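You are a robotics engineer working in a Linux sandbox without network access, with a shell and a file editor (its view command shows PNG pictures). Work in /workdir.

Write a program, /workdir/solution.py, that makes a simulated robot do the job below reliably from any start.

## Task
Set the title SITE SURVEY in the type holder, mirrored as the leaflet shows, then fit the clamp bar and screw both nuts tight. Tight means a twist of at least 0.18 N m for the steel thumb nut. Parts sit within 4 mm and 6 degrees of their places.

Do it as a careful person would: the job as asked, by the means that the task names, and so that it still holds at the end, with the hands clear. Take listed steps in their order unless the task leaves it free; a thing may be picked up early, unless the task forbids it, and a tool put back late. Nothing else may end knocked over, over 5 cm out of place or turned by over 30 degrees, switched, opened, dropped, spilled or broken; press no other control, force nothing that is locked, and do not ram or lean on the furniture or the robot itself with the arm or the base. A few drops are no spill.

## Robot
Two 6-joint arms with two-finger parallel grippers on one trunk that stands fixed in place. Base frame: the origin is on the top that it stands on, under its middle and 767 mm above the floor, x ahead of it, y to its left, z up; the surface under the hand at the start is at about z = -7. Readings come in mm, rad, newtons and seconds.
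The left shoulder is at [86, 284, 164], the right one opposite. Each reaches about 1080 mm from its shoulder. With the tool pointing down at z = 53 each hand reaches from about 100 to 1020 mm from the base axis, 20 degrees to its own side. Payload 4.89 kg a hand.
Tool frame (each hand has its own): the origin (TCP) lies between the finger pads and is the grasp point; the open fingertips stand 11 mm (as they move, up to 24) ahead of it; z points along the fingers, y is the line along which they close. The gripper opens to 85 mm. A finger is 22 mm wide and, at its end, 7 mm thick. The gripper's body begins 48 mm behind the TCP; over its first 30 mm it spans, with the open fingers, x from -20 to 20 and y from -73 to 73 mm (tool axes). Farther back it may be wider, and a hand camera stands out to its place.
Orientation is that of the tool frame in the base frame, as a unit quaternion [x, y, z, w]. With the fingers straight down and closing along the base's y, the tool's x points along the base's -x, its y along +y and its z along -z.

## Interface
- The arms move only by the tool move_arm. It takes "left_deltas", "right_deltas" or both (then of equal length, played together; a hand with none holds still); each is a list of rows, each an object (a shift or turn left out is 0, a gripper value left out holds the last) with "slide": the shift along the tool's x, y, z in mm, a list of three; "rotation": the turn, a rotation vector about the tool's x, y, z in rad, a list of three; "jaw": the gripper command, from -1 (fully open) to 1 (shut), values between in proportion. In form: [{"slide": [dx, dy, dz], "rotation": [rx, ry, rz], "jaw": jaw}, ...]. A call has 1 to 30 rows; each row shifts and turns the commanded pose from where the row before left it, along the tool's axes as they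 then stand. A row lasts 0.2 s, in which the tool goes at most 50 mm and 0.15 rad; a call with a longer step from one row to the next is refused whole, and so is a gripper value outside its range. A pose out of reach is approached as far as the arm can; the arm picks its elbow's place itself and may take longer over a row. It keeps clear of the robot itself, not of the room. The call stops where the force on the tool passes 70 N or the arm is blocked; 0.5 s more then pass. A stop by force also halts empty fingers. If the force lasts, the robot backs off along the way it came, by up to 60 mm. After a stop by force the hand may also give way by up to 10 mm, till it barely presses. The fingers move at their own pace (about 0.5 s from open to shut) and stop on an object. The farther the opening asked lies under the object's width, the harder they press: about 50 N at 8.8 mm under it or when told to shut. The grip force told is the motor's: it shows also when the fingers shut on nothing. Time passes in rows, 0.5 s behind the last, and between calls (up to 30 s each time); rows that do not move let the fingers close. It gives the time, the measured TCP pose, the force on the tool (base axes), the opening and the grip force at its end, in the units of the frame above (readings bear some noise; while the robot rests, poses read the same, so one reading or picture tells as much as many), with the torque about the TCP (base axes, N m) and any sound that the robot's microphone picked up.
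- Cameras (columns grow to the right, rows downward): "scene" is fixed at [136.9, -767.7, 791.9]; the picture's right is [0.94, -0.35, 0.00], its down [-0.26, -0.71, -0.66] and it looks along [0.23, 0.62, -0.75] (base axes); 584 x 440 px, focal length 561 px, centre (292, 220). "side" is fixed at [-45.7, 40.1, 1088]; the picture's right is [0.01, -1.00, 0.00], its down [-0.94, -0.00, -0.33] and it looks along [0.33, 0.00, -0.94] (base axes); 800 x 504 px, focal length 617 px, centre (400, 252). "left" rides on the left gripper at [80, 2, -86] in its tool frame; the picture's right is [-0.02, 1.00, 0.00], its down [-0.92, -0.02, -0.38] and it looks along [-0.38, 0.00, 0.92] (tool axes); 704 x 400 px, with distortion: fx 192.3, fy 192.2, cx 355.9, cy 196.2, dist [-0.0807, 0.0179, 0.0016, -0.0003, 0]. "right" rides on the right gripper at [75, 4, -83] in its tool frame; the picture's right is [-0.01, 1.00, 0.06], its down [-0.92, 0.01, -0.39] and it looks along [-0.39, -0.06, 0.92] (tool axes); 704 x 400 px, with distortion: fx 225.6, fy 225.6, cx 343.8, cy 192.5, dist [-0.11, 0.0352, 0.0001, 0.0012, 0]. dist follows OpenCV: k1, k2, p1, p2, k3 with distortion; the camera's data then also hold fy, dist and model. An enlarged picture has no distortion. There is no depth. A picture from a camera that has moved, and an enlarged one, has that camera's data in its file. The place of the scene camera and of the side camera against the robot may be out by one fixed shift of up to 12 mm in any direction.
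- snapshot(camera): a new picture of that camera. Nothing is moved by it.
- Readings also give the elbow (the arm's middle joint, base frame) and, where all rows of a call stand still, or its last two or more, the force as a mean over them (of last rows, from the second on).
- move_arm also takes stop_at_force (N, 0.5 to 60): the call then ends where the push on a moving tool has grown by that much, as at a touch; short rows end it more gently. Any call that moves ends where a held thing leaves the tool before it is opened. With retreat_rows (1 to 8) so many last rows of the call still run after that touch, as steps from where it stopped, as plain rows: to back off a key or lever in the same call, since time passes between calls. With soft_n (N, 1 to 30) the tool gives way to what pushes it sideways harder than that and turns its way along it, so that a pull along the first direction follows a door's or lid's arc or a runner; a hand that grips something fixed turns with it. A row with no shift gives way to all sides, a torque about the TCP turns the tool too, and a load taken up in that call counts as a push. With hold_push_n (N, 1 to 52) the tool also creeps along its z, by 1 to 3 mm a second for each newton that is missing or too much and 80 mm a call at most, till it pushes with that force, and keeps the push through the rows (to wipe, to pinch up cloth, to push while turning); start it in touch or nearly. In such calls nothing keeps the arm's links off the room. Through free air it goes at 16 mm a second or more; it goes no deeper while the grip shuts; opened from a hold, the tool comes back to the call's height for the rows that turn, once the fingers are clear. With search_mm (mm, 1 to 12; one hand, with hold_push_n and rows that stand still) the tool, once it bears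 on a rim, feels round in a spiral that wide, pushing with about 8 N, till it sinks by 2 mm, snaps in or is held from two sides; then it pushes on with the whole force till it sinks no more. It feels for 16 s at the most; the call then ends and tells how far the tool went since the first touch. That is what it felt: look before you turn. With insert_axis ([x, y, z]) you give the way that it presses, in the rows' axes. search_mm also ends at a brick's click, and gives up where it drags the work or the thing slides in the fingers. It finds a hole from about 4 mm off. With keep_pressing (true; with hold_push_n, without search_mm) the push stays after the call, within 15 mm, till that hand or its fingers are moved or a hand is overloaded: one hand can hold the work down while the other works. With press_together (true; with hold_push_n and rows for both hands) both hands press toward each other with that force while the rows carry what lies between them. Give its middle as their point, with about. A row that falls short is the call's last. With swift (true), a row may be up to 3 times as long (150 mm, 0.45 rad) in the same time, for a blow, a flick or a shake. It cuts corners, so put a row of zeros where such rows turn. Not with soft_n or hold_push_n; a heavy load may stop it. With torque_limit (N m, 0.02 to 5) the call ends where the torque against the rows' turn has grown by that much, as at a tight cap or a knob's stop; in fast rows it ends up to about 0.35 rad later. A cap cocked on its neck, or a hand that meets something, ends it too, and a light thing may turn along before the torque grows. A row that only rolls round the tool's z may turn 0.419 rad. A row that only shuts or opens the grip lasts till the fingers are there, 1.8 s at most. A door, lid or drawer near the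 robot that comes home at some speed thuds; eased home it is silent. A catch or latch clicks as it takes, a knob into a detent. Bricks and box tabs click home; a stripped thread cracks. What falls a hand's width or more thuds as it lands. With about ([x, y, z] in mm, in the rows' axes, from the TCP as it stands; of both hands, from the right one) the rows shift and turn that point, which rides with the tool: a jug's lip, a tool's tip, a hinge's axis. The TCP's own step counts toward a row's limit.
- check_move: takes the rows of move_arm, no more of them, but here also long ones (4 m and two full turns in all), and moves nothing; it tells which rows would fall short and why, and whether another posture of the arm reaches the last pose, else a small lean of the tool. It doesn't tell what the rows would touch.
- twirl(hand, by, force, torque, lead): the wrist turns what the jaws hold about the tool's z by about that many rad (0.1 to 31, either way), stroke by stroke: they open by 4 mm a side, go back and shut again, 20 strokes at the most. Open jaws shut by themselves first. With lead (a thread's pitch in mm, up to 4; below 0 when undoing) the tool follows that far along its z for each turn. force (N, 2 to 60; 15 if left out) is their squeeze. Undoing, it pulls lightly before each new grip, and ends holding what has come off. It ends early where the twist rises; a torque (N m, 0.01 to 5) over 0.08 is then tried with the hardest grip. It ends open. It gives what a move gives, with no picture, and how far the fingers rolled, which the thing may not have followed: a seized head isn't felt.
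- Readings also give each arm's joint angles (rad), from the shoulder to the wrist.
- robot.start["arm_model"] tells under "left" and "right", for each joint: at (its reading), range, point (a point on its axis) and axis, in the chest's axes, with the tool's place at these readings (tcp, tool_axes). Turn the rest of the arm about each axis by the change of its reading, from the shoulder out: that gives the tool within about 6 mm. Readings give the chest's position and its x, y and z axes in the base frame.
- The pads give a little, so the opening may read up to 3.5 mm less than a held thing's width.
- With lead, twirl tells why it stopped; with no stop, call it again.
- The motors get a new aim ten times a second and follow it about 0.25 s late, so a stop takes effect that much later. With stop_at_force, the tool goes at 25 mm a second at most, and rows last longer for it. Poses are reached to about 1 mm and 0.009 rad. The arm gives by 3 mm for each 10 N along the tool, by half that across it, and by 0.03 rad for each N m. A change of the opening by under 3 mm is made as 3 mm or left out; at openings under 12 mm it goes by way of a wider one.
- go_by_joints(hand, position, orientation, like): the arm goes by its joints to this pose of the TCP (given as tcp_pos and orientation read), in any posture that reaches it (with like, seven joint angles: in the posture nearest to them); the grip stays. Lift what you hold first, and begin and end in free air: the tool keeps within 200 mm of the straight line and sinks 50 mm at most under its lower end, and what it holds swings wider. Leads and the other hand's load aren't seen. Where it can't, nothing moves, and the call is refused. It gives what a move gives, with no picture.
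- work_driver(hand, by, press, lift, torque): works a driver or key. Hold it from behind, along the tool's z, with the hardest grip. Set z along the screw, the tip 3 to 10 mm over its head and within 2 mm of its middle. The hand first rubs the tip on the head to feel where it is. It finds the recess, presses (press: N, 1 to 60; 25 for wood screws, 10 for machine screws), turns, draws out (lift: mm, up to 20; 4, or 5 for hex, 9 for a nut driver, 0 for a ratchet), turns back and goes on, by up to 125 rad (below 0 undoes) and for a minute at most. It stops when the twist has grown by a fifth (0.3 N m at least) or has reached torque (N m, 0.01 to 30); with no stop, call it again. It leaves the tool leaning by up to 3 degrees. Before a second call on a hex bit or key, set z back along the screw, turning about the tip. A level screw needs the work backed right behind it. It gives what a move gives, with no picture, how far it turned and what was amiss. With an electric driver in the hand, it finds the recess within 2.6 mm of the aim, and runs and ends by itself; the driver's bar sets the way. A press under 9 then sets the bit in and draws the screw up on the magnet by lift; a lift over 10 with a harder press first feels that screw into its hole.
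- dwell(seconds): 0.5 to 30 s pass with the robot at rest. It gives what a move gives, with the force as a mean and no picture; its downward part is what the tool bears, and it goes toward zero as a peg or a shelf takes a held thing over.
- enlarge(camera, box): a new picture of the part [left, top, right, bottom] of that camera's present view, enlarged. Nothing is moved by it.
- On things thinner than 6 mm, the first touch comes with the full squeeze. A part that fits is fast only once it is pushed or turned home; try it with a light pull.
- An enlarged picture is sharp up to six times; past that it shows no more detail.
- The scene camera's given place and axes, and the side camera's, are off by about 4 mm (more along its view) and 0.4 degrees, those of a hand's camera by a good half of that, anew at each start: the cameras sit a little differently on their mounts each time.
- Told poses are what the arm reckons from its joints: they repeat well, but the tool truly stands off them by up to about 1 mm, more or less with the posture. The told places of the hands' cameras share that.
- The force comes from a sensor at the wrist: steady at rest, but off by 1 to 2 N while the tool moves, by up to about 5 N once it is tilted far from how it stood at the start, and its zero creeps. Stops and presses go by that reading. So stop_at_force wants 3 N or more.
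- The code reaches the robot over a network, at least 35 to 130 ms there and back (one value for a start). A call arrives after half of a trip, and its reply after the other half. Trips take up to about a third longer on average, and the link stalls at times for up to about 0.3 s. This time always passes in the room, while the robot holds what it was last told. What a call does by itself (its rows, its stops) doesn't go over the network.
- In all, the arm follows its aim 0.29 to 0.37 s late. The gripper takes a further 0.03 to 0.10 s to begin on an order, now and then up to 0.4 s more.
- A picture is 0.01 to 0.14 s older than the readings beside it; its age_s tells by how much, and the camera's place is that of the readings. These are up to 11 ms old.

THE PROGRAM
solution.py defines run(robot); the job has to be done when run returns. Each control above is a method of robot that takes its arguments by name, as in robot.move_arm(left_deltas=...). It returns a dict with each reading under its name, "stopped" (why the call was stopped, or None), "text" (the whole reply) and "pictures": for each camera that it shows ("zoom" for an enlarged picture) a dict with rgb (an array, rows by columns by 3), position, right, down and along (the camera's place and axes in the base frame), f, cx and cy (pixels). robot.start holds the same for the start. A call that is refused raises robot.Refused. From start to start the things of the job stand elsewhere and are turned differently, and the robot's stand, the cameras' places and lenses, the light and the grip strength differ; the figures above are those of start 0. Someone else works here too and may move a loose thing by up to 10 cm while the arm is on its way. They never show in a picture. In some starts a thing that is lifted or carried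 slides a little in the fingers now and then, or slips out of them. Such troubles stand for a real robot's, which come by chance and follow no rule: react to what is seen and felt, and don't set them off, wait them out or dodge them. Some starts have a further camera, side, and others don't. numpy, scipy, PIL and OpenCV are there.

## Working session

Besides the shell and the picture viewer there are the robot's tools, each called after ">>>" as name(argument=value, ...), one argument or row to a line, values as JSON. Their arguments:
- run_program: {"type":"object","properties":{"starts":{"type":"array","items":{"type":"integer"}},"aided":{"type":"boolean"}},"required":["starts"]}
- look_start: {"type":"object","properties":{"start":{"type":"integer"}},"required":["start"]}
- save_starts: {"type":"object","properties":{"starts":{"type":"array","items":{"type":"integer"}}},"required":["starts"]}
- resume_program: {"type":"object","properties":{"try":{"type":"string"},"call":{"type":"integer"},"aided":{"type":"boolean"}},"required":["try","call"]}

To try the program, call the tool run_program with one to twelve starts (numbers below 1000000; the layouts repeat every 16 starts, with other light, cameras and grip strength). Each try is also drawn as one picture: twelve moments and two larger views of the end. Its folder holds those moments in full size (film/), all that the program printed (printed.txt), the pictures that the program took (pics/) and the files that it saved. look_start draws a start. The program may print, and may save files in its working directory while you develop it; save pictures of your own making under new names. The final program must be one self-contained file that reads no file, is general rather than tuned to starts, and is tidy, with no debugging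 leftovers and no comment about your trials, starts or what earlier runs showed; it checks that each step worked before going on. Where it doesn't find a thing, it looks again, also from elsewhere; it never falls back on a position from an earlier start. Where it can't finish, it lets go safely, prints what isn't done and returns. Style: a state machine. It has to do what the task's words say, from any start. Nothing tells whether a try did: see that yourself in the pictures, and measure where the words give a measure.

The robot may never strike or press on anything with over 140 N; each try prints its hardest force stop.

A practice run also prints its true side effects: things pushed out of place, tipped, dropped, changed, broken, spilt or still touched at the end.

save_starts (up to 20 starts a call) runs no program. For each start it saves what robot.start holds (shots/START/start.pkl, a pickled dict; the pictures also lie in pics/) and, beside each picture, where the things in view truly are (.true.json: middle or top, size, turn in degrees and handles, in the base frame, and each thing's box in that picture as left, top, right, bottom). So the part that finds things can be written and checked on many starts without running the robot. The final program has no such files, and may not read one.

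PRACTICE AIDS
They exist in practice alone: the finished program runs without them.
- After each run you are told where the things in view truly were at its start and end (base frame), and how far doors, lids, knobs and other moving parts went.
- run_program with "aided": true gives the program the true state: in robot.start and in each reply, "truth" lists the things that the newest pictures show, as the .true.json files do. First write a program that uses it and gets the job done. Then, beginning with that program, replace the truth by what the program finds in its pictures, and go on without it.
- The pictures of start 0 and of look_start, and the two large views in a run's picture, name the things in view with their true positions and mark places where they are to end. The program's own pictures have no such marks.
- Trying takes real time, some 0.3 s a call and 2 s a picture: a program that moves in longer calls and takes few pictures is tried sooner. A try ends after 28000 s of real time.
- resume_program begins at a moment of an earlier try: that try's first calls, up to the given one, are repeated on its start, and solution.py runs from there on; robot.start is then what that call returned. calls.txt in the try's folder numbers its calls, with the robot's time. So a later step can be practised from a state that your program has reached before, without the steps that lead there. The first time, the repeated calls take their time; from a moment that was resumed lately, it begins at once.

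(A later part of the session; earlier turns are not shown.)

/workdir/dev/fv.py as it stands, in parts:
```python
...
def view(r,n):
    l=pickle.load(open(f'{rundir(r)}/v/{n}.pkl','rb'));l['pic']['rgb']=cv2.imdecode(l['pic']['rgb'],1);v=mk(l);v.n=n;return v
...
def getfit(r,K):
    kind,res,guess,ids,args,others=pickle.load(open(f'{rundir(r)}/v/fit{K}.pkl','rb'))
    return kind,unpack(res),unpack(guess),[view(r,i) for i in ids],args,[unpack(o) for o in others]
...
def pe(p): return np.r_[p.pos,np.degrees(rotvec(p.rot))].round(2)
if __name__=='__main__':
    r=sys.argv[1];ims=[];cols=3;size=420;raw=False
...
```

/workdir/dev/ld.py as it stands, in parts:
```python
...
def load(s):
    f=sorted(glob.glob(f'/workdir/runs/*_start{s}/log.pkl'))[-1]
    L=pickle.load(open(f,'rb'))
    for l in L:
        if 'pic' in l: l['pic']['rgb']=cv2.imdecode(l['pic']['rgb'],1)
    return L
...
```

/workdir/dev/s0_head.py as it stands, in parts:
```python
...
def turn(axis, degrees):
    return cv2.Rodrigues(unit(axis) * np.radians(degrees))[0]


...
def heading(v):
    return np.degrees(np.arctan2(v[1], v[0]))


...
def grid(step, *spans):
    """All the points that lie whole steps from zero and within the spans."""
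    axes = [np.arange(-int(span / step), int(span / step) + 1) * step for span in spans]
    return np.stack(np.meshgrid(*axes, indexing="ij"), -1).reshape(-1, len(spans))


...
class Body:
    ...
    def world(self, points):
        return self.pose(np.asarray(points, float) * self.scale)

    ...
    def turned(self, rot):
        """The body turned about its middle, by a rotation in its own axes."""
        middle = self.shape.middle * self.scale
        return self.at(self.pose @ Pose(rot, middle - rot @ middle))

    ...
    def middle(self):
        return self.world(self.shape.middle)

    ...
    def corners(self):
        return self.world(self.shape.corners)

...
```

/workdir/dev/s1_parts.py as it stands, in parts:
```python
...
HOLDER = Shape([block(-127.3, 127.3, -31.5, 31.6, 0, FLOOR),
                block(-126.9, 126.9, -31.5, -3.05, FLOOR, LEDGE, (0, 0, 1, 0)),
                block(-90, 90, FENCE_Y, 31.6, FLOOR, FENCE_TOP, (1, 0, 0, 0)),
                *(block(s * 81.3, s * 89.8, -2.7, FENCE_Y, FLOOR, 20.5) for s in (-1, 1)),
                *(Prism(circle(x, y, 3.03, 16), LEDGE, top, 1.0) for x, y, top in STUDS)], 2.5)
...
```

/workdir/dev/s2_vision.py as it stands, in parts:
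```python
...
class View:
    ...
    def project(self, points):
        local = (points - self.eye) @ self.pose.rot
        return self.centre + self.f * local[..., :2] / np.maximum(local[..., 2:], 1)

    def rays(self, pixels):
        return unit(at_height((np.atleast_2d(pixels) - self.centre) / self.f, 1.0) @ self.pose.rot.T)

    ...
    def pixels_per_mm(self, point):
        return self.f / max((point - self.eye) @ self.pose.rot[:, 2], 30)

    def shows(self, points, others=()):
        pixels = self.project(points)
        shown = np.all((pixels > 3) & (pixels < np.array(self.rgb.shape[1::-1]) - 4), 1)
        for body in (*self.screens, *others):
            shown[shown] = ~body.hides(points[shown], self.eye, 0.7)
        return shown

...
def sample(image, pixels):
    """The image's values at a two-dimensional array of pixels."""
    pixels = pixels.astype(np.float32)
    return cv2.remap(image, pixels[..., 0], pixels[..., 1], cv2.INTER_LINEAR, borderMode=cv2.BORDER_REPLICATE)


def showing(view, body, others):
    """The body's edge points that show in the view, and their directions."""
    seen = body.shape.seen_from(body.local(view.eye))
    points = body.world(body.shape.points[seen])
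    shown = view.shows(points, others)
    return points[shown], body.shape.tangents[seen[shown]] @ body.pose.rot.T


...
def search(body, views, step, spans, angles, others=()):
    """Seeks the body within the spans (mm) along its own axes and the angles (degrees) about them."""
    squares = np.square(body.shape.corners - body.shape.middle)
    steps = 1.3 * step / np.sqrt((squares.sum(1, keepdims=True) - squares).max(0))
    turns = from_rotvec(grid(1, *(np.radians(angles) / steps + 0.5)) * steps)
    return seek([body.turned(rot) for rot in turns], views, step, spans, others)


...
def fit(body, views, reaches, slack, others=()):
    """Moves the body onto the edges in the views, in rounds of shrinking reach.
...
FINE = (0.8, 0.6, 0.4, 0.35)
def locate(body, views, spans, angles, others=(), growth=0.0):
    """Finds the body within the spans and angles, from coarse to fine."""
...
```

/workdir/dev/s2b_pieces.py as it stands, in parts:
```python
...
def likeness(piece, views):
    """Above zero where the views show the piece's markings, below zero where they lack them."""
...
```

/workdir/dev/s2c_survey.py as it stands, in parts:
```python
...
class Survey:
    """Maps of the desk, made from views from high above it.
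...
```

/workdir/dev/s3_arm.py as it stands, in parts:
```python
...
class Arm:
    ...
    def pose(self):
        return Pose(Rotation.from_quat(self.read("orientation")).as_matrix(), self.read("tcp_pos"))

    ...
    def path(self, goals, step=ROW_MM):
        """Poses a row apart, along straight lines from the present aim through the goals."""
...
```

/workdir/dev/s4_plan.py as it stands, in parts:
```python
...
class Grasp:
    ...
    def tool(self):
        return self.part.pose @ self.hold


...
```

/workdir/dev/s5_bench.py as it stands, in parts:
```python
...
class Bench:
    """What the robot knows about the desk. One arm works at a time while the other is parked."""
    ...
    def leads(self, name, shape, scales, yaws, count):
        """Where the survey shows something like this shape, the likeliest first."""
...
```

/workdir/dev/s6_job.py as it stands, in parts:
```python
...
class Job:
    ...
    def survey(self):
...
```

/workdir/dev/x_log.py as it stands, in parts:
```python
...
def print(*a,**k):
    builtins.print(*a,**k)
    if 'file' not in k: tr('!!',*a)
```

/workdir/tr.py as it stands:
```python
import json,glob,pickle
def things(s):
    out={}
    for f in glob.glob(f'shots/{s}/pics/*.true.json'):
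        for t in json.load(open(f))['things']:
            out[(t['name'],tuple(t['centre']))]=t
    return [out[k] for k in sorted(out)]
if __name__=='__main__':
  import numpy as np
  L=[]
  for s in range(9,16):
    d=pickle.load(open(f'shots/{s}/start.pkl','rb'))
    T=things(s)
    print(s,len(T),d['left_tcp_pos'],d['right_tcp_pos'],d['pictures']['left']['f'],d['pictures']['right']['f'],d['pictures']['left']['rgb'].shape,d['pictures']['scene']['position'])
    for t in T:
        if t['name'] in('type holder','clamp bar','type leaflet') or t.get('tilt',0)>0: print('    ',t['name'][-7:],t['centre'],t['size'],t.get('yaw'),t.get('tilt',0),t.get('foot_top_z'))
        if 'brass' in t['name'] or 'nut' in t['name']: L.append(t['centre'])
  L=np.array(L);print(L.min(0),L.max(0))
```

```bash
cd /workdir/dev; cat > t22.py <<'EOF'
from fv import *
import time,os;sys.path.insert(0,'..');os.chdir('..')
from tr import things
class R: Refused=Exception
def bench(run):
    s=int(run.split('start')[1]);r=R();r.start=pickle.load(open(f'shots/{s}/start.pkl','rb'));b=Bench(r)
    n=getfit(run,1)[3][0].n
    V=[view(run,i) for i in range(n)];V=[v for v in V if v.pixels_per_mm(v.tool.pos)<0 or abs(v.rays([np.array(v.rgb.shape[1::-1])/2])[0]@v.tool.rot[:,0])<0.3]
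    b.survey=Survey(V,b.desk+15);return b,s
if __name__=='__main__':
  for run in sys.argv[1:]:
    b,s=bench(run);h=[t for t in things(s) if 'holder' in t['name']][0];print(run,len(b.survey.views),h['centre'],h['yaw'],round(h['size'][0]/256,3),h['foot_top_z'][0])
    t0=time.time();L=b.leads('holder',HOLDER,np.arange(0.88,1.13,0.02),range(0,360,3),3)
    D=[]
    for l in L:
        if all(np.linalg.norm(l.middle-d.middle)>40 for d in D): D.append(l)
    print('  ',[(*l.middle.round().tolist(),round(heading(l.pose.rot[:,0])),round(l.scale,2),round(l.score,2)) for l in D[:3]],'%.0fs'%(time.time()-t0))
    k,res,g,V,a,o=getfit(run,1);t0=time.time()
    G=[]
    for sc in np.arange(0.88,1.13,0.015):
        for yaw in (0,180):
            x=replace(g,scale=sc).turned(turn(Z,yaw));x.pose.pos[2]=-7
            G.append(search(x,V,2.0,(10,10,14),(0,0,2.5)))
    G.sort(key=lambda x:-x.score);print('  ',[(round(x.scale,3),round(heading(x.pose.rot[:,0])),round(x.pose.pos[2]),round(x.score,2)) for x in G[:5]],'%.0fs'%(time.time()-t0))
    F=[locate(x,V,(3,3,3),(0,0,1),(),0.015) for x in G[:4]];print('  ',[(round(x.scale,3),round(x.pose.pos[2],1),round(x.score,2)) for x in F],'%.0fs'%(time.time()-t0))
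EOF
(timeout 550 python3 t22.py 017_start{2,6,8,9} > /tmp/a.txt 2>&1 &  timeout 550 python3 t22.py 017_start{12,13,15,26} > /tmp/b.txt 2>&1; wait); cat /tmp/a.txt /tmp/b.txt | sed 's/np.float64//g'
```

```text
017_start2 28 [369.0, -101.0, 7.0] 176.0 0.949 -6.0
   [(368.0, -100.0, 5.0, 175, (0.96), (0.77)), (636.0, -568.0, -0.0, 12, (0.88), (0.61)), (340.0, -424.0, 3.0, -60, (0.94), (0.51))] 26s
   [((0.955), 175, -5, (0.66)), ((0.94), 175, -5, (0.65)), ((0.925), 175, -3, (0.64)), ((0.97), 175, -5, (0.64)), ((0.91), 175, -3, (0.64))] 15s
   [((0.949), (-5.4), (0.84)), ((0.949), (-5.4), (0.84)), ((0.93), (-4.9), (0.77)), ((0.95), (-5.4), (0.83))] 17s
017_start6 28 [356.0, 22.0, 11.0] -179.0 0.973 -2.0
   [(356.0, 22.0, 17.0, -179, (0.96), (0.74)), (652.0, -572.0, -2.0, -6, (0.88), (0.65)), (186.0, -314.0, 17.0, -13, (0.92), (0.4))] 25s
   [((0.97), 180, 1, (0.67)), ((0.985), -179, 1, (0.67)), ((1.0), -179, -9, (0.65)), ((0.955), -179, -3, (0.65)), ((0.94), -179, -1, (0.65))] 12s
   [((0.971), (-1.2), (0.79)), ((0.971), (-1.3), (0.78)), ((0.988), (-4.8), (0.6)), ((0.961), (-0.9), (0.78))] 14s
017_start8 28 [318.0, -25.0, 7.0] -46.0 1.082 -8.0
   [(317.0, -25.0, 5.0, -46, (1.08), (0.72)), (393.0, -410.0, 10.0, 168, (1.08), (0.51)), (344.0, -402.0, -0.0, 167, (1.12), (0.48))] 28s
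   [((1.075), -46, -9, (0.58)), ((1.09), -46, -9, (0.58)), ((1.105), -46, -9, (0.57)), ((1.06), -46, -9, (0.55)), ((1.045), -46, -9, (0.53))] 12s
   [((1.083), (-7.7), (0.73)), ((1.083), (-7.7), (0.73)), ((1.087), (-7.9), (0.69)), ((1.064), (-7.1), (0.65))] 14s
017_start9 28 [333.0, 59.0, 12.0] 33.0 1.023 -2.0
   [(333.0, 59.0, 11.0, 33, (1.02), (0.72)), (385.0, -323.0, 18.0, 8, (1.0), (0.65)), (426.0, -317.0, 21.0, 8, (0.92), (0.56))] 27s
   [((1.03), 33, -3, (0.67)), ((1.045), 33, -5, (0.67)), ((1.015), 33, -3, (0.67)), ((1.0), 33, -3, (0.65)), ((0.985), 33, -1, (0.64))] 12s
   [((1.023), (-1.8), (0.79)), ((1.031), (-2.6), (0.61)), ((1.022), (-1.8), (0.79)), ((1.001), (-1.1), (0.71))] 14s
017_start12 28 [351.0, 3.0, 12.0] 161.0 0.941 -2.0
   [(349.0, 4.0, 1.0, 160, (1.0), (0.64)), (652.0, -580.0, 19.0, 0, (0.88), (0.63)), (199.0, -382.0, 6.0, 74, (0.9), (0.52))] 26s
   [((0.88), 74, -3, (0.43)), ((0.895), 74, -3, (0.43)), ((0.91), 73, -3, (0.41)), ((0.97), -107, 1, (0.41)), ((0.925), 73, -5, (0.41))] 14s
   [((0.876), (-3.2), (0.24)), ((0.89), (-2.5), (0.26)), ((0.902), (-2.3), (0.26)), ((0.967), (-2.2), (0.24))] 16s
017_start13 28 [383.0, 25.0, 11.0] -119.0 0.996 -3.0
   [(379.0, 17.0, 10.0, -120, (1.1), (0.73)), (373.0, -374.0, 12.0, -86, (0.92), (0.66))] 28s
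   [((1.0), -119, -5, (0.64)), ((1.015), -120, -1, (0.63)), ((0.985), -119, -3, (0.63)), ((1.03), -120, -7, (0.61)), ((0.97), -119, -3, (0.6))] 12s
   [((0.997), (-3.7), (0.81)), ((1.008), (-6.1), (0.76)), ((0.997), (-3.7), (0.82)), ((1.02), (-8.6), (0.67))] 15s
017_start15 28 [400.0, 60.0, 12.0] 157.0 0.988 -2.0
   [(399.0, 60.0, 19.0, 157, (0.96), (0.73)), (433.0, 47.0, -1.0, 157, (1.02), (0.56)), (285.0, -360.0, 15.0, 174, (0.9), (0.46))] 27s
   [((0.985), 157, -3, (0.67)), ((1.0), 157, -5, (0.65)), ((1.015), 157, -3, (0.64)), ((0.955), 157, -1, (0.63)), ((0.97), 157, -1, (0.63))] 12s
   [((0.987), (-1.1), (0.8)), ((0.987), (-1.1), (0.81)), ((1.015), (-3.2), (0.59)), ((0.962), (-0.5), (0.7))] 14s
017_start26 28 [451.0, 45.0, 11.0] -61.0 0.984 -3.0
   [(452.0, 46.0, 9.0, -61, (1.0), (0.74)), (593.0, -532.0, 6.0, -6, (0.88), (0.72)), (662.0, -540.0, 4.0, -6, (0.88), (0.69))] 22s
   [((0.985), -61, -3, (0.62)), ((0.97), -61, -1, (0.61)), ((1.0), -62, -3, (0.6)), ((0.955), -61, -1, (0.59)), ((0.94), -62, -1, (0.58))] 12s
   [((0.984), (-1.6), (0.75)), ((0.983), (-1.6), (0.73)), ((0.984), (-1.6), (0.75)), ((0.959), (-1.0), (0.65))] 14s
```

```bash
cd /workdir/dev; cat > t23.py <<'EOF'
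from fv import *
import time,os,re;sys.path.insert(0,'..');os.chdir('..')
from tr import things
def rescored(body, views, others):
    slack = (0.7, 0.7, 0.7, 0.3, 0.3, 0.3, 0)
    counts = [len(showing(view, body, others)[0]) + 1 for view in views]
    scores = [fit(body, [view], FINE, slack, others).score for view in views]
    return np.average(scores, weights=counts)
def yellowness(p,V,others):
    c=[]
    for v in V:
        pts=p.world(p.shape.middle+grid(2,4,6,6));pts=pts[v.shows(pts,others)]
        if len(pts): c.append(np.log(sample(v.rgb,v.project(pts)[None])[0]+12.))
    c=np.vstack(c);return np.median(c[:,:2].mean(1)-c[:,2])
for run in sys.argv[1:]:
    s=int(run.split('start')[1]);T=things(s);desk=[t for t in T if 'holder' in t['name']][0]['foot_top_z'][0];lets=[]
    for l in open(f'runs/{run}/trace.txt'):
        m=re.search(r'identify #(\d+)',l)
        if not m: continue
        k,p,_,V,a,o=getfit(run,m.group(1))
        TT=V[-1].l['truth'] or T
        near=min(T,key=lambda t:np.hypot(*(np.array(t.get('centre',[999,999,0]))[:2]-p.middle[:2])));d=np.hypot(*(np.array(near['centre'])[:2]-p.middle[:2]))
        r=rescored(p,V,o);y=yellowness(p,V,o);lk=likeness(p,V)
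        if p.name!=' ' and lk>.2: lets.append((p.score,r,y,p.corners[:,2].min()-desk));continue
        print(run[4:],'#'+m.group(1),len(V),repr(p.name),p.middle.round(),'%.2f -> %.2f lk %.2f yel %.2f foot %.0f'%(p.score,r,lk,y,p.corners[:,2].min()-desk),near['name'][-10:] if d<6 else '-')
    print('   letters min',np.min(lets,0).round(2),'max',np.max(lets,0).round(2))
EOF
(timeout 550 python3 t23.py 017_start{2,6,8,9} > /tmp/a.txt 2>&1 &  timeout 550 python3 t23.py 017_start{12,13,15,26} > /tmp/b.txt 2>&1; wait); cat /tmp/a.txt /tmp/b.txt | cut -c1-110 | head -120
```

```text
start2 #9 2 ' ' [ 393. -199.   10.] 0.99 -> 0.94 lk 0.00 yel 1.44 foot 7 rass space
start2 #10 3 ' ' [ 393. -199.   10.] 0.96 -> 0.96 lk 0.00 yel 1.48 foot 7 rass space
start2 #11 2 'L' [201.  93.   6.] 0.83 -> 0.80 lk 0.01 yel 1.51 foot 6 s letter u
start2 #12 3 'U' [202.  93.   3.] 0.97 -> 0.96 lk 0.11 yel 1.57 foot 1 s letter u
start2 #13 4 'U' [202.  93.   3.] 0.97 -> 0.96 lk 0.11 yel 1.52 foot 1 s letter u
start2 #58 2 ' ' [379.  21.   5.] 1.00 -> 0.99 lk 0.00 yel 1.57 foot 1 -
start2 #59 3 ' ' [379.  21.   5.] 0.99 -> 0.98 lk 0.00 yel 1.37 foot 1 -
start2 #82 2 'U' [199.  20.   2.] 0.99 -> 0.95 lk 0.08 yel 1.50 foot 0 -
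start2 #83 3 'U' [199.  20.   3.] 0.95 -> 0.94 lk 0.11 yel 1.45 foot 1 -
start2 #84 4 'U' [199.  20.   2.] 0.95 -> 0.94 lk 0.09 yel 1.50 foot 0 -
start2 #85 2 'U' [199.  20.   2.] 0.94 -> 0.94 lk 0.10 yel 1.53 foot 0 -
start2 #86 3 'E' [199.  20.   4.] 0.88 -> 0.86 lk 0.02 yel 1.55 foot 3 -
start2 #87 4 'U' [199.  20.   3.] 0.94 -> 0.95 lk 0.09 yel 1.50 foot 1 -
start2 #89 2 'U' [199.  20.   2.] 0.99 -> 0.95 lk 0.08 yel 1.35 foot 0 -
start2 #90 3 'U' [199.  20.   2.] 0.96 -> 0.94 lk 0.11 yel 1.45 foot 0 -
start2 #91 4 'U' [199.  20.   3.] 0.91 -> 0.93 lk 0.09 yel 1.49 foot 1 -
start2 #95 2 'U' [200.  20.   3.] 0.98 -> 0.99 lk 0.08 yel 1.50 foot 1 -
start2 #96 3 'U' [200.  20.   2.] 0.98 -> 0.98 lk 0.11 yel 1.45 foot 0 -
start2 #97 4 'U' [200.  20.   3.] 0.97 -> 0.97 lk 0.09 yel 1.49 foot 1 -
start2 #100 2 'U' [200.  19.   2.] 0.99 -> 0.96 lk 0.08 yel 1.49 foot 0 -
start2 #101 3 'U' [200.  19.   2.] 0.96 -> 0.95 lk 0.11 yel 1.44 foot 0 -
start2 #102 4 'U' [200.  19.   3.] 0.95 -> 0.95 lk 0.09 yel 1.48 foot 1 -
start2 #105 2 'U' [201.  20.   3.] 0.97 -> 0.94 lk 0.08 yel 1.50 foot 1 -
start2 #106 3 'U' [200.  20.   3.] 0.97 -> 0.95 lk 0.11 yel 1.44 foot 1 -
start2 #107 4 'U' [201.  20.   3.] 0.96 -> 0.94 lk 0.09 yel 1.49 foot 1 -
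start2 #110 2 'U' [200.  20.   2.] 0.94 -> 0.98 lk 0.08 yel 1.50 foot 0 -
start2 #111 3 'U' [200.  20.   2.] 0.95 -> 0.98 lk 0.11 yel 1.45 foot 0 -
start2 #112 4 'U' [200.  20.   3.] 0.96 -> 0.97 lk 0.09 yel 1.49 foot 1 -
start2 #115 2 'U' [200.  19.   2.] 1.00 -> 0.96 lk 0.08 yel 1.50 foot 0 -
start2 #116 3 'U' [200.  19.   2.] 0.98 -> 0.95 lk 0.11 yel 1.44 foot 0 -
start2 #117 4 'U' [200.  19.   3.] 0.95 -> 0.94 lk 0.09 yel 1.49 foot 1 -
start2 #120 2 'U' [199.  20.   2.] 0.94 -> 0.94 lk 0.08 yel 1.49 foot 0 -
start2 #121 3 'U' [199.  20.   3.] 0.94 -> 0.96 lk 0.11 yel 1.44 foot 1 -
start2 #122 4 'U' [199.  20.   2.] 0.95 -> 0.95 lk 0.09 yel 1.49 foot 0 -
start2 #125 2 'U' [200.  20.   2.] 0.98 -> 0.96 lk 0.08 yel 1.49 foot 0 -
start2 #126 3 'U' [200.  20.   2.] 0.98 -> 0.96 lk 0.11 yel 1.44 foot 0 -
start2 #127 4 'U' [200.  20.   2.] 0.95 -> 0.95 lk 0.09 yel 1.49 foot 0 -
start2 #130 2 'U' [200.  20.   2.] 0.99 -> 0.94 lk 0.08 yel 1.54 foot 0 -
start2 #131 3 'U' [200.  20.   2.] 0.98 -> 0.96 lk 0.11 yel 1.47 foot 0 -
start2 #132 4 'U' [200.  20.   3.] 0.95 -> 0.94 lk 0.09 yel 1.52 foot 0 -
   letters min [ 0.77  0.8   0.33 -0.1 ] max [1.   0.99 0.68 9.65]
start6 #5 2 ' ' [ 350. -306.   15.] 0.98 -> 0.96 lk 0.00 yel 1.22 foot 7 rass space
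start6 #6 3 ' ' [ 349. -306.   15.] 0.98 -> 0.97 lk 0.00 yel 1.23 foot 7 rass space
start6 #9 2 'V' [ 385. -215.   -5.] 0.14 -> 0.11 lk -0.10 yel 0.32 foot -14 s letter r
start6 #20 2 ' ' [ 491. -544.    0.] 0.81 -> 0.73 lk 0.00 yel -0.26 foot -3 -
start6 #21 3 'U' [ 491. -547.   -4.] 0.70 -> 0.70 lk -0.08 yel -0.25 foot -12 -
start6 #22 4 'T' [ 491. -547.   -2.] 0.64 -> 0.63 lk -0.09 yel -0.25 foot -12 -
start6 #23 2 'R' [428.  13.  21.] 0.55 -> 0.52 lk -0.11 yel -0.07 foot 12 -
start6 #24 3 ' ' [434.  16.  15.] 0.45 -> 0.42 lk 0.00 yel -0.04 foot 9 -
start6 #25 2 ' ' [ 474. -577.   -1.] 0.64 -> 0.55 lk 0.00 yel 0.00 foot -11 -
start6 #26 3 ' ' [ 473. -579.    1.] 0.60 -> 0.59 lk 0.00 yel 0.00 foot -8 -
start6 #27 4 ' ' [ 471. -593.   -3.] 0.55 -> 0.50 lk 0.00 yel 0.00 foot -11 -
start6 #28 2 ' ' [ 434. -331.    0.] 0.61 -> 0.56 lk 0.00 yel 0.47 foot -9 -
start6 #29 3 ' ' [ 438. -338.   -0.] 0.58 -> 0.52 lk 0.00 yel 0.42 foot -10 -
start6 #30 4 ' ' [ 439. -336.    9.] 0.47 -> 0.45 lk 0.00 yel 0.37 foot 0 -
start6 #31 2 ' ' [ 579. -550.   14.] 0.70 -> 0.68 lk 0.00 yel -0.00 foot 4 -
start6 #32 3 ' ' [ 577. -555.    6.] 0.66 -> 0.65 lk 0.00 yel 0.00 foot 0 -
start6 #33 4 ' ' [ 594. -557.    9.] 0.65 -> 0.59 lk 0.00 yel 0.01 foot -0 -
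start6 #34 2 'S' [ 550. -546.   -7.] 0.70 -> 0.69 lk -0.03 yel -0.06 foot -18 -
start6 #35 3 ' ' [ 548. -544.  -12.] 0.56 -> 0.56 lk 0.00 yel -0.03 foot -21 -
start6 #36 4 ' ' [ 537. -555.    4.] 0.61 -> 0.59 lk 0.00 yel -0.01 foot -5 -
start6 #37 2 ' ' [ 649. -566.   -4.] 0.62 -> 0.60 lk 0.00 yel 0.01 foot -13 -
start6 #38 3 ' ' [ 648. -567.   -1.] 0.68 -> 0.68 lk 0.00 yel -0.01 foot -10 -
start6 #39 4 ' ' [ 634. -551.   -9.] 0.52 -> 0.50 lk 0.00 yel -0.01 foot -18 -
start6 #96 2 'V' [421.  13.  29.] 0.49 -> 0.40 lk -0.10 yel -0.03 foot 21 -
start6 #97 3 'L' [433.  14.  24.] 0.44 -> 0.40 lk -0.05 yel -0.03 foot 21 -
   letters min [ 0.87  0.93  0.14 -0.42] max [1.   1.   0.82 8.82]
start8 #13 2 ' ' [340. 280.  10.] 0.96 -> 0.96 lk 0.00 yel 1.44 foot 7 rass space
start8 #14 3 ' ' [340. 280.  10.] 0.96 -> 0.98 lk 0.00 yel 1.48 foot 7 rass space
start8 #53 2 ' ' [440.  38.   4.] 0.97 -> 1.00 lk 0.00 yel 1.13 foot 1 -
start8 #54 3 ' ' [440.  38.   4.] 0.99 -> 1.00 lk 0.00 yel 1.17 foot 1 -
   letters min [0.84 0.91 0.24 0.54] max [0.98 0.99 0.79 8.04]
start9 #5 2 'R' [ 573. -486.    6.] 0.71 -> 0.71 lk -0.06 yel -0.16 foot -9 -
start9 #6 3 'R' [ 567. -485.   -3.] 0.60 -> 0.62 lk -0.09 yel -0.15 foot -16 -
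start9 #7 4 ' ' [ 565. -483.   -5.] 0.59 -> 0.60 lk 0.00 yel -0.17 foot -10 -
start9 #9 2 ' ' [ 251. -277.   14.] 0.95 -> 0.90 lk 0.00 yel 1.44 foot 5 rass space
start9 #10 3 ' ' [ 250. -277.   14.] 0.94 -> 0.91 lk 0.00 yel 1.43 foot 6 rass space
start9 #69 2 ' ' [401. -40.   8.] 0.87 -> 0.91 lk 0.00 yel 1.19 foot -0 -
start9 #70 3 ' ' [401. -41.   8.] 0.88 -> 0.91 lk 0.00 yel 1.29 foot -1 -
start9 #73 2 ' ' [421. -40.  10.] 0.84 -> 0.84 lk 0.00 yel 1.08 foot 1 -
start9 #74 3 ' ' [420. -40.   9.] 0.89 -> 0.86 lk 0.00 yel 1.12 foot 0 -
start9 #77 2 ' ' [420. -60.   9.] 0.89 -> 0.80 lk 0.00 yel 1.35 foot 0 -
start9 #78 3 ' ' [420. -60.   9.] 0.90 -> 0.95 lk 0.00 yel 1.37 foot 0 -
   letters min [ 0.72  0.8   0.41 -0.56] max [1.   0.97 1.94 8.3 ]
start12 #10 2 ' ' [ 410. -440.    9.] 0.90 -> 0.86 lk 0.00 yel 1.13 foot 0 rass space
start12 #11 3 ' ' [ 410. -440.    9.] 0.85 -> 0.90 lk 0.00 yel 1.18 foot 1 rass space
start12 #12 4 ' ' [ 410. -440.    8.] 0.82 -> 0.89 lk 0.00 yel 1.14 foot 1 rass space
start12 #137 2 ' ' [430. 147.  21.] 0.91 -> 0.90 lk 0.00 yel 0.58 foot 17 -
start12 #175 2 ' ' [432. 145.  30.] 0.58 -> 0.57 lk 0.00 yel 0.26 foot 27 -
   letters min [ 0.74  0.83  0.24 -0.42] max [0.97 0.99 1.42 7.72]
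start13 #7 2 'I' [ 339. -354.    0.] 0.52 -> 0.47 lk 0.09 yel 0.80 foot -8 -
start13 #8 3 ' ' [ 339. -354.    1.] 0.54 -> 0.52 lk 0.00 yel 0.77 foot -6 -
start13 #9 4 ' ' [ 339. -353.    0.] 0.59 -> 0.57 lk 0.00 yel 0.77 foot -7 -
start13 #10 2 ' ' [ 479. -322.  -10.] 0.51 -> 0.49 lk 0.00 yel 0.69 foot -18 -
start13 #11 3 'I' [ 481. -324.   -2.] 0.56 -> 0.51 lk 0.07 yel 0.73 foot -9 -
start13 #12 4 'I' [ 481. -323.   -1.] 0.50 -> 0.46 lk 0.06 yel 0.75 foot -9 -
start13 #14 2 ' ' [ 273. -293.   13.] 0.94 -> 0.92 lk 0.00 yel 1.27 foot 6 rass space
start13 #15 3 ' ' [ 273. -293.   13.] 0.95 -> 0.93 lk 0.00 yel 1.28 foot 7 rass space
start13 #20 2 'E' [491. 219.   5.] 0.98 -> 0.96 lk 0.06 yel 1.56 foot 1 s letter e
start13 #21 3 'E' [491. 219.   5.] 0.96 -> 0.97 lk 0.04 yel 2.37 foot 1 s letter e
start13 #22 4 'E' [491. 219.   5.] 0.96 -> 0.97 lk 0.06 yel 2.38 foot 1 s letter e
start13 #40 2 ' ' [221.   2.  -9.] 0.00 -> 0.00 lk 0.00 yel 0.20 foot -16 -
start13 #74 2 'E' [480. -40.   5.] 0.98 -> 0.99 lk 0.08 yel 2.16 foot 1 -
start13 #75 3 'I' [480. -40.   6.] 0.90 -> 0.90 lk 0.03 yel 2.34 foot 4 -
start13 #76 4 'E' [480. -40.   4.] 0.98 -> 0.97 lk 0.08 yel 2.36 foot 1 -
start13 #79 2 'E' [480. -40.   5.] 0.99 -> 1.00 lk 0.08 yel 2.25 foot 1 -
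start13 #80 3 'E' [481. -40.   5.] 0.97 -> 0.97 lk 0.06 yel 2.44 foot 1 -
start13 #81 4 'E' [480. -40.   5.] 0.98 -> 0.96 lk 0.07 yel 2.40 foot 1 -
start13 #84 2 'E' [481. -40.   5.] 0.98 -> 1.00 lk 0.08 yel 2.22 foot 1 -
start13 #85 3 'E' [481. -40.   4.] 0.97 -> 0.98 lk 0.11 yel 2.32 foot 1 -
start13 #86 4 'E' [481. -40.   4.] 0.97 -> 0.97 lk 0.09 yel 2.37 foot 0 -
start13 #89 2 'E' [480. -40.   5.] 0.98 -> 1.00 lk 0.08 yel 2.20 foot 1 -
start13 #90 3 'E' [480. -40.   5.] 0.95 -> 0.96 lk 0.06 yel 2.43 foot 1 -
start13 #91 4 'E' [480. -40.   5.] 0.96 -> 0.97 lk 0.09 yel 2.42 foot 1 -
start13 #94 2 'E' [481. -40.   4.] 1.00 -> 0.99 lk 0.08 yel 2.44 foot 1 -
start13 #95 3 'E' [481. -40.   4.] 0.96 -> 0.96 lk 0.08 yel 2.37 foot 1 -
start13 #96 4 'E' [481. -40.   4.] 0.94 -> 0.97 lk 0.10 yel 2.35 foot 1 -
start13 #99 2 'E' [481. -40.   4.] 0.98 -> 1.00 lk 0.08 yel 2.20 foot 1 -
start13 #100 3 'E' [481. -40.   4.] 0.99 -> 1.00 lk 0.11 yel 2.38 foot 1 -
start13 #101 4 'E' [480. -40.   4.] 0.97 -> 0.97 lk 0.08 yel 2.41 foot 1 -
```

```bash
cd /workdir/dev; grep -E "start(15|26)|letters" /tmp/b.txt | cut -c1-100 | grep -E "space|letters" | head -24; grep -n -A42 "identify #84" ../runs/017_start2/trace.txt | cut -c1-190; grep "grasp 'U'" ../runs/017_start2/trace.txt | cut -c1-190
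```

```text
   letters min [ 0.74  0.83  0.24 -0.42] max [0.97 0.99 1.42 7.72]
   letters min [ 0.94  0.87  0.42 -0.12] max [1.   0.99 1.95 7.46]
start15 #8 2 ' ' [ 249. -194.   15.] 0.97 -> 0.92 lk 0.00 yel 1.72 foot 8 rass space
start15 #9 3 ' ' [ 249. -193.   15.] 0.93 -> 0.95 lk 0.00 yel 1.63 foot 7 rass space
   letters min [0.79 0.78 0.2  1.03] max [1.   1.   0.92 9.8 ]
start26 #12 2 ' ' [ 214. -109.    8.] 0.95 -> 0.97 lk 0.00 yel 1.95 foot 1 rass space
start26 #13 3 ' ' [ 214. -109.    8.] 0.74 -> 0.97 lk 0.00 yel 1.92 foot 1 rass space
start26 #14 4 ' ' [ 214. -108.    8.] 0.74 -> 0.97 lk 0.00 yel 1.92 foot 1 rass space
350: 506.3   identify #84 [124, 125, 126, 127] 'U' at [199.   20.3   2.5] yaw 3.4 up [-1.  0. -0.] sc 0.949 score 0.95 0.09
351- 506.3 CHOOSE 6 call 430 cpu 85
352- 506.3 PICK 6 call 430 cpu 85
353- 506.3   grasp 'U' at [199.   20.3   2.5] yaw 3.4 up [-1.  0. -0.] sc 0.949 score 0.95 left rest [0. 0. 1.] lean 53 roll -33 play 14 room 18.87 rough 0.00
354- 506.3   call 431 check_move left hand would fall short: row 27, 28, 29 (row 27: the arm would meet the other arm; short by 52.0 mm and 0.017 rad; no clear posture reaches the last pose 
355- 506.3   call 432 check_move left hand would fall short: row 27, 28, 29 (row 27: the arm would meet the other arm; short by 11.0 mm and 0.0 rad; no clear posture reaches the last pose fr
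356- 506.3   call 433 check_move left hand would fall short: row 27, 28, 29 (row 27: the arm would meet the other arm; short by 52.0 mm and 0.017 rad; no clear posture reaches the last pose 
357- 506.3   call 434 check_move left hand would fall short: row 27, 28, 29 (row 27: the arm would meet the other arm; short by 11.0 mm and 0.0 rad; no clear posture reaches the last pose fr
358- 506.3 !! PICK: the left arm has no clear way.
359- 506.3 RECOVER 6 call 434 cpu 86
360- 509.8     mv l 4 [199.7  20.2 112.6] err [-0.26  0.08 -0.    0.    0.    0.1 ] F [ 0.2 -0.6  0.1]
361- 509.8 RECHECK 6 call 435 cpu 86
362- 510.9     mv l 2 [198.9  20.3  67.3] err [ 0.06  0.11  0.16  0.16 -0.03 -0.08] F [0.1 0.1 0.6]
363- 513.9     mv l 11 [198.9  20.2  67.4] err [ 0.07 -0.16  0.06  0.36  0.05  0.25] F [ 0.5 -0.1  0.9]
364- 513.9   identify #85 [128, 129] 'U' at [199.2  20.3   2.3] yaw 40.3 up [-1.  0. -0.] sc 0.949 score 0.94 0.10
365- 517.5     mv l 11 [198.6  20.1  67.6] err [-0.37 -0.41 -0.23  0.13  0.22 -0.01] F [ 0.2 -0.7  0.8]
366- 517.5   identify #86 [128, 129, 130] 'E' at [199.1  20.2   4. ] yaw -162.0 up [ 1. -0. -0.] sc 0.949 score 0.88 0.02
367- 521.3     mv l 11 [198.7  20.3  68.6] err [-0.37  0.11 -0.41  0.    0.    0.03] F [ 0.1 -0.1  0.4]
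368- 521.3   identify #87 [128, 129, 130, 131] 'U' at [199.1  20.3   2.5] yaw -6.0 up [-1.  0. -0.] sc 0.949 score 0.94 0.09
369- 523.9     mv l 4 [285.  -95.9  72.7] err [ 0.17 -0.24  0.43  0.09 -0.13 -0.54] F [ 0.  -0.7  0.5]
370- 526.9     mv l 11 [285.  -95.6  73. ] err [ 0.52  0.05  0.13 -0.1  -0.06  0.16] F [ 0.6 -0.4  0.6]
371- 528.5     mv l 4 [ 452.1 -108.4   73.1] err [-0.15  0.82  0.03 -0.02 -0.16  0.08] F [ 0.6 -0.1  0.7]
372- 531.5     mv l 11 [ 451.1 -108.4   73. ] err [-0.16  0.35  0.13 -0.14 -0.22  0.02] F [0.5 0.  0.4]
373- 531.5    locate #88 [132, 133, 134, 135] 'holder' at [ 367.7 -102.1    8.1] yaw 176.2 up [-0.  0.  1.] sc 0.949 score 0.75 [ 0.35  0.01 -0.    0.   -0.    0.33]
374- 531.5 CHOOSE 6 call 459 cpu 90
375- 531.5 PICK 6 call 459 cpu 90
376- 531.5   grasp 'U' at [199.1  20.3   2.5] yaw -6.0 up [-1.  0. -0.] sc 0.949 score 0.94 left rest [0. 0. 1.] lean 49 roll 144 play 14 room 10.93 rough 0.00
377- 531.5   call 460 check_move left hand would fall short: row 24, 25, 26, 27, 28, 29 (row 24: the arm would meet the other arm; short by 15.0 mm and 0.209 rad; no clear posture reaches th
378- 531.5   call 461 check_move left hand would fall short: row 24, 25, 26, 27, 28, 29 (row 24: the arm would meet the other arm; short by 15.0 mm and 0.209 rad; no clear posture reaches th
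379- 531.5   call 462 check_move left hand would fall short: row 25, 26, 27, 28, 29 (row 25: the arm would meet the other arm; short by 19.0 mm and 0.279 rad; no clear posture reaches the la
380- 531.5   call 463 check_move left hand would fall short: row 25, 26, 27, 28, 29 (row 25: the arm would meet the other arm; short by 7.0 mm and 0.105 rad; no clear posture reaches the las
381- 531.5   call 464 check_move left hand would fall short: row 25, 26, 27, 28, 29 (row 25: the arm would meet the other arm; short by 7.0 mm and 0.105 rad; no clear posture reaches the las
382- 531.5   call 465 check_move left hand would fall short: row 28, 29 (row 28: the arm would meet the other arm; short by 56.0 mm and 0.035 rad; no clear posture reaches the last pose from
383- 531.5   call 466 check_move left hand would fall short: row 28, 29 (row 28: the arm would meet the other arm; short by 41.0 mm and 0.017 rad; no clear posture reaches the last pose from
384- 531.5   call 467 check_move left hand would fall short: row 28, 29 (row 28: the arm would meet the other arm; short by 56.0 mm and 0.035 rad; no clear posture reaches the last pose from
385- 531.5   call 468 check_move left hand would fall short: row 28, 29 (row 28: the arm would meet the other arm; short by 41.0 mm and 0.017 rad; no clear posture reaches the last pose from
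386- 531.5   call 469 check_move left hand would fall short: row 23, 24, 25, 26, 27, 28, 29 (row 23: the arm would meet the other arm; short by 5.0 mm and 0.07 rad; no clear posture reaches 
387- 531.5 !! PICK: the left arm has no clear way.
388- 531.5 RECOVER 6 call 469 cpu 91
389- 531.5 RECHECK 6 call 469 cpu 91
390- 536.0     mv l 7 [198.6  21.   66.9] err [-0.72 -0.5   0.64 -0.02  0.47  0.02] F [0.2 0.  0.3]
391- 539.0     mv l 11 [199.1  19.9  67.6] err [-0.32  0.17 -0.06  0.16  0.38 -0.08] F [ 0.5 -0.4  0.2]
392- 539.0   identify #89 [136, 137] 'U' at [199.2  20.2   2.4] yaw 114.4 up [ 1. -0.  0.] sc 0.949 score 0.99 0.08
 467.7   grasp 'U' at [201.6  93.1   3. ] yaw 86.0 up [-1. -0. -0.] sc 0.949 score 0.97 left rest [-1. -0. -0.] lean 20 roll 4 play 14 room 16.15 rough 0.05
 506.3   grasp 'U' at [199.   20.3   2.5] yaw 3.4 up [-1.  0. -0.] sc 0.949 score 0.95 left rest [0. 0. 1.] lean 53 roll -33 play 14 room 18.87 rough 0.00
 531.5   grasp 'U' at [199.1  20.3   2.5] yaw -6.0 up [-1.  0. -0.] sc 0.949 score 0.94 left rest [0. 0. 1.] lean 49 roll 144 play 14 room 10.93 rough 0.00
 561.6   grasp 'U' at [199.   20.3   2.6] yaw 137.2 up [-1. -0. -0.] sc 0.949 score 0.91 left rest [-1. -0. -0.] lean 0 roll 22 play 14 room 25.00 rough 0.01
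 598.0   grasp 'U' at [200.5  20.2   2.6] yaw -32.6 up [-1.  0.  0.] sc 0.949 score 0.97 left rest [-1. -0. -0.] lean 0 roll 23 play 14 room 25.00 rough 0.01
 634.9   grasp 'U' at [200.1  19.3   2.6] yaw -47.2 up [-1.  0.  0.] sc 0.949 score 0.95 left rest [-1. -0. -0.] lean 0 roll 23 play 14 room 25.00 rough 0.01
 672.0   grasp 'U' at [200.5  19.7   2.8] yaw 65.7 up [-1. -0. -0.] sc 0.949 score 0.96 left rest [-1. -0. -0.] lean 0 roll 22 play 14 room 25.00 rough 0.01
 708.4   grasp 'U' at [200.4  19.9   2.6] yaw -17.3 up [-1.  0. -0.] sc 0.949 score 0.96 left rest [-1. -0. -0.] lean 0 roll 23 play 14 room 25.00 rough 0.01
 745.2   grasp 'U' at [199.9  19.4   2.6] yaw -32.4 up [-1.  0.  0.] sc 0.949 score 0.95 left rest [-1. -0. -0.] lean 0 roll 23 play 14 room 25.00 rough 0.01
 782.4   grasp 'U' at [199.1  19.7   2.5] yaw -6.3 up [-1.  0. -0.] sc 0.949 score 0.95 left rest [-1. -0. -0.] lean 0 roll 23 play 14 room 25.00 rough 0.01
 818.7   grasp 'U' at [200.1  19.8   2.5] yaw -8.0 up [-1.  0. -0.] sc 0.949 score 0.95 left rest [-1. -0. -0.] lean 0 roll -157 play 14 room 25.00 rough 0.01
 856.2   grasp 'U' at [199.8  19.9   2.5] yaw -123.0 up [-1. -0.  0.] sc 0.949 score 0.95 left rest [0. 0. 1.] lean 33 roll 156 play 14 room 25.00 rough 0.00
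 883.0   grasp 'U' at [279.6  40.1   5. ] yaw -179.9 up [-0.  0.  1.] sc 0.949 score 0.94 left rest None lean 0 roll -138 play 14 room 25.00 rough 0.00
```

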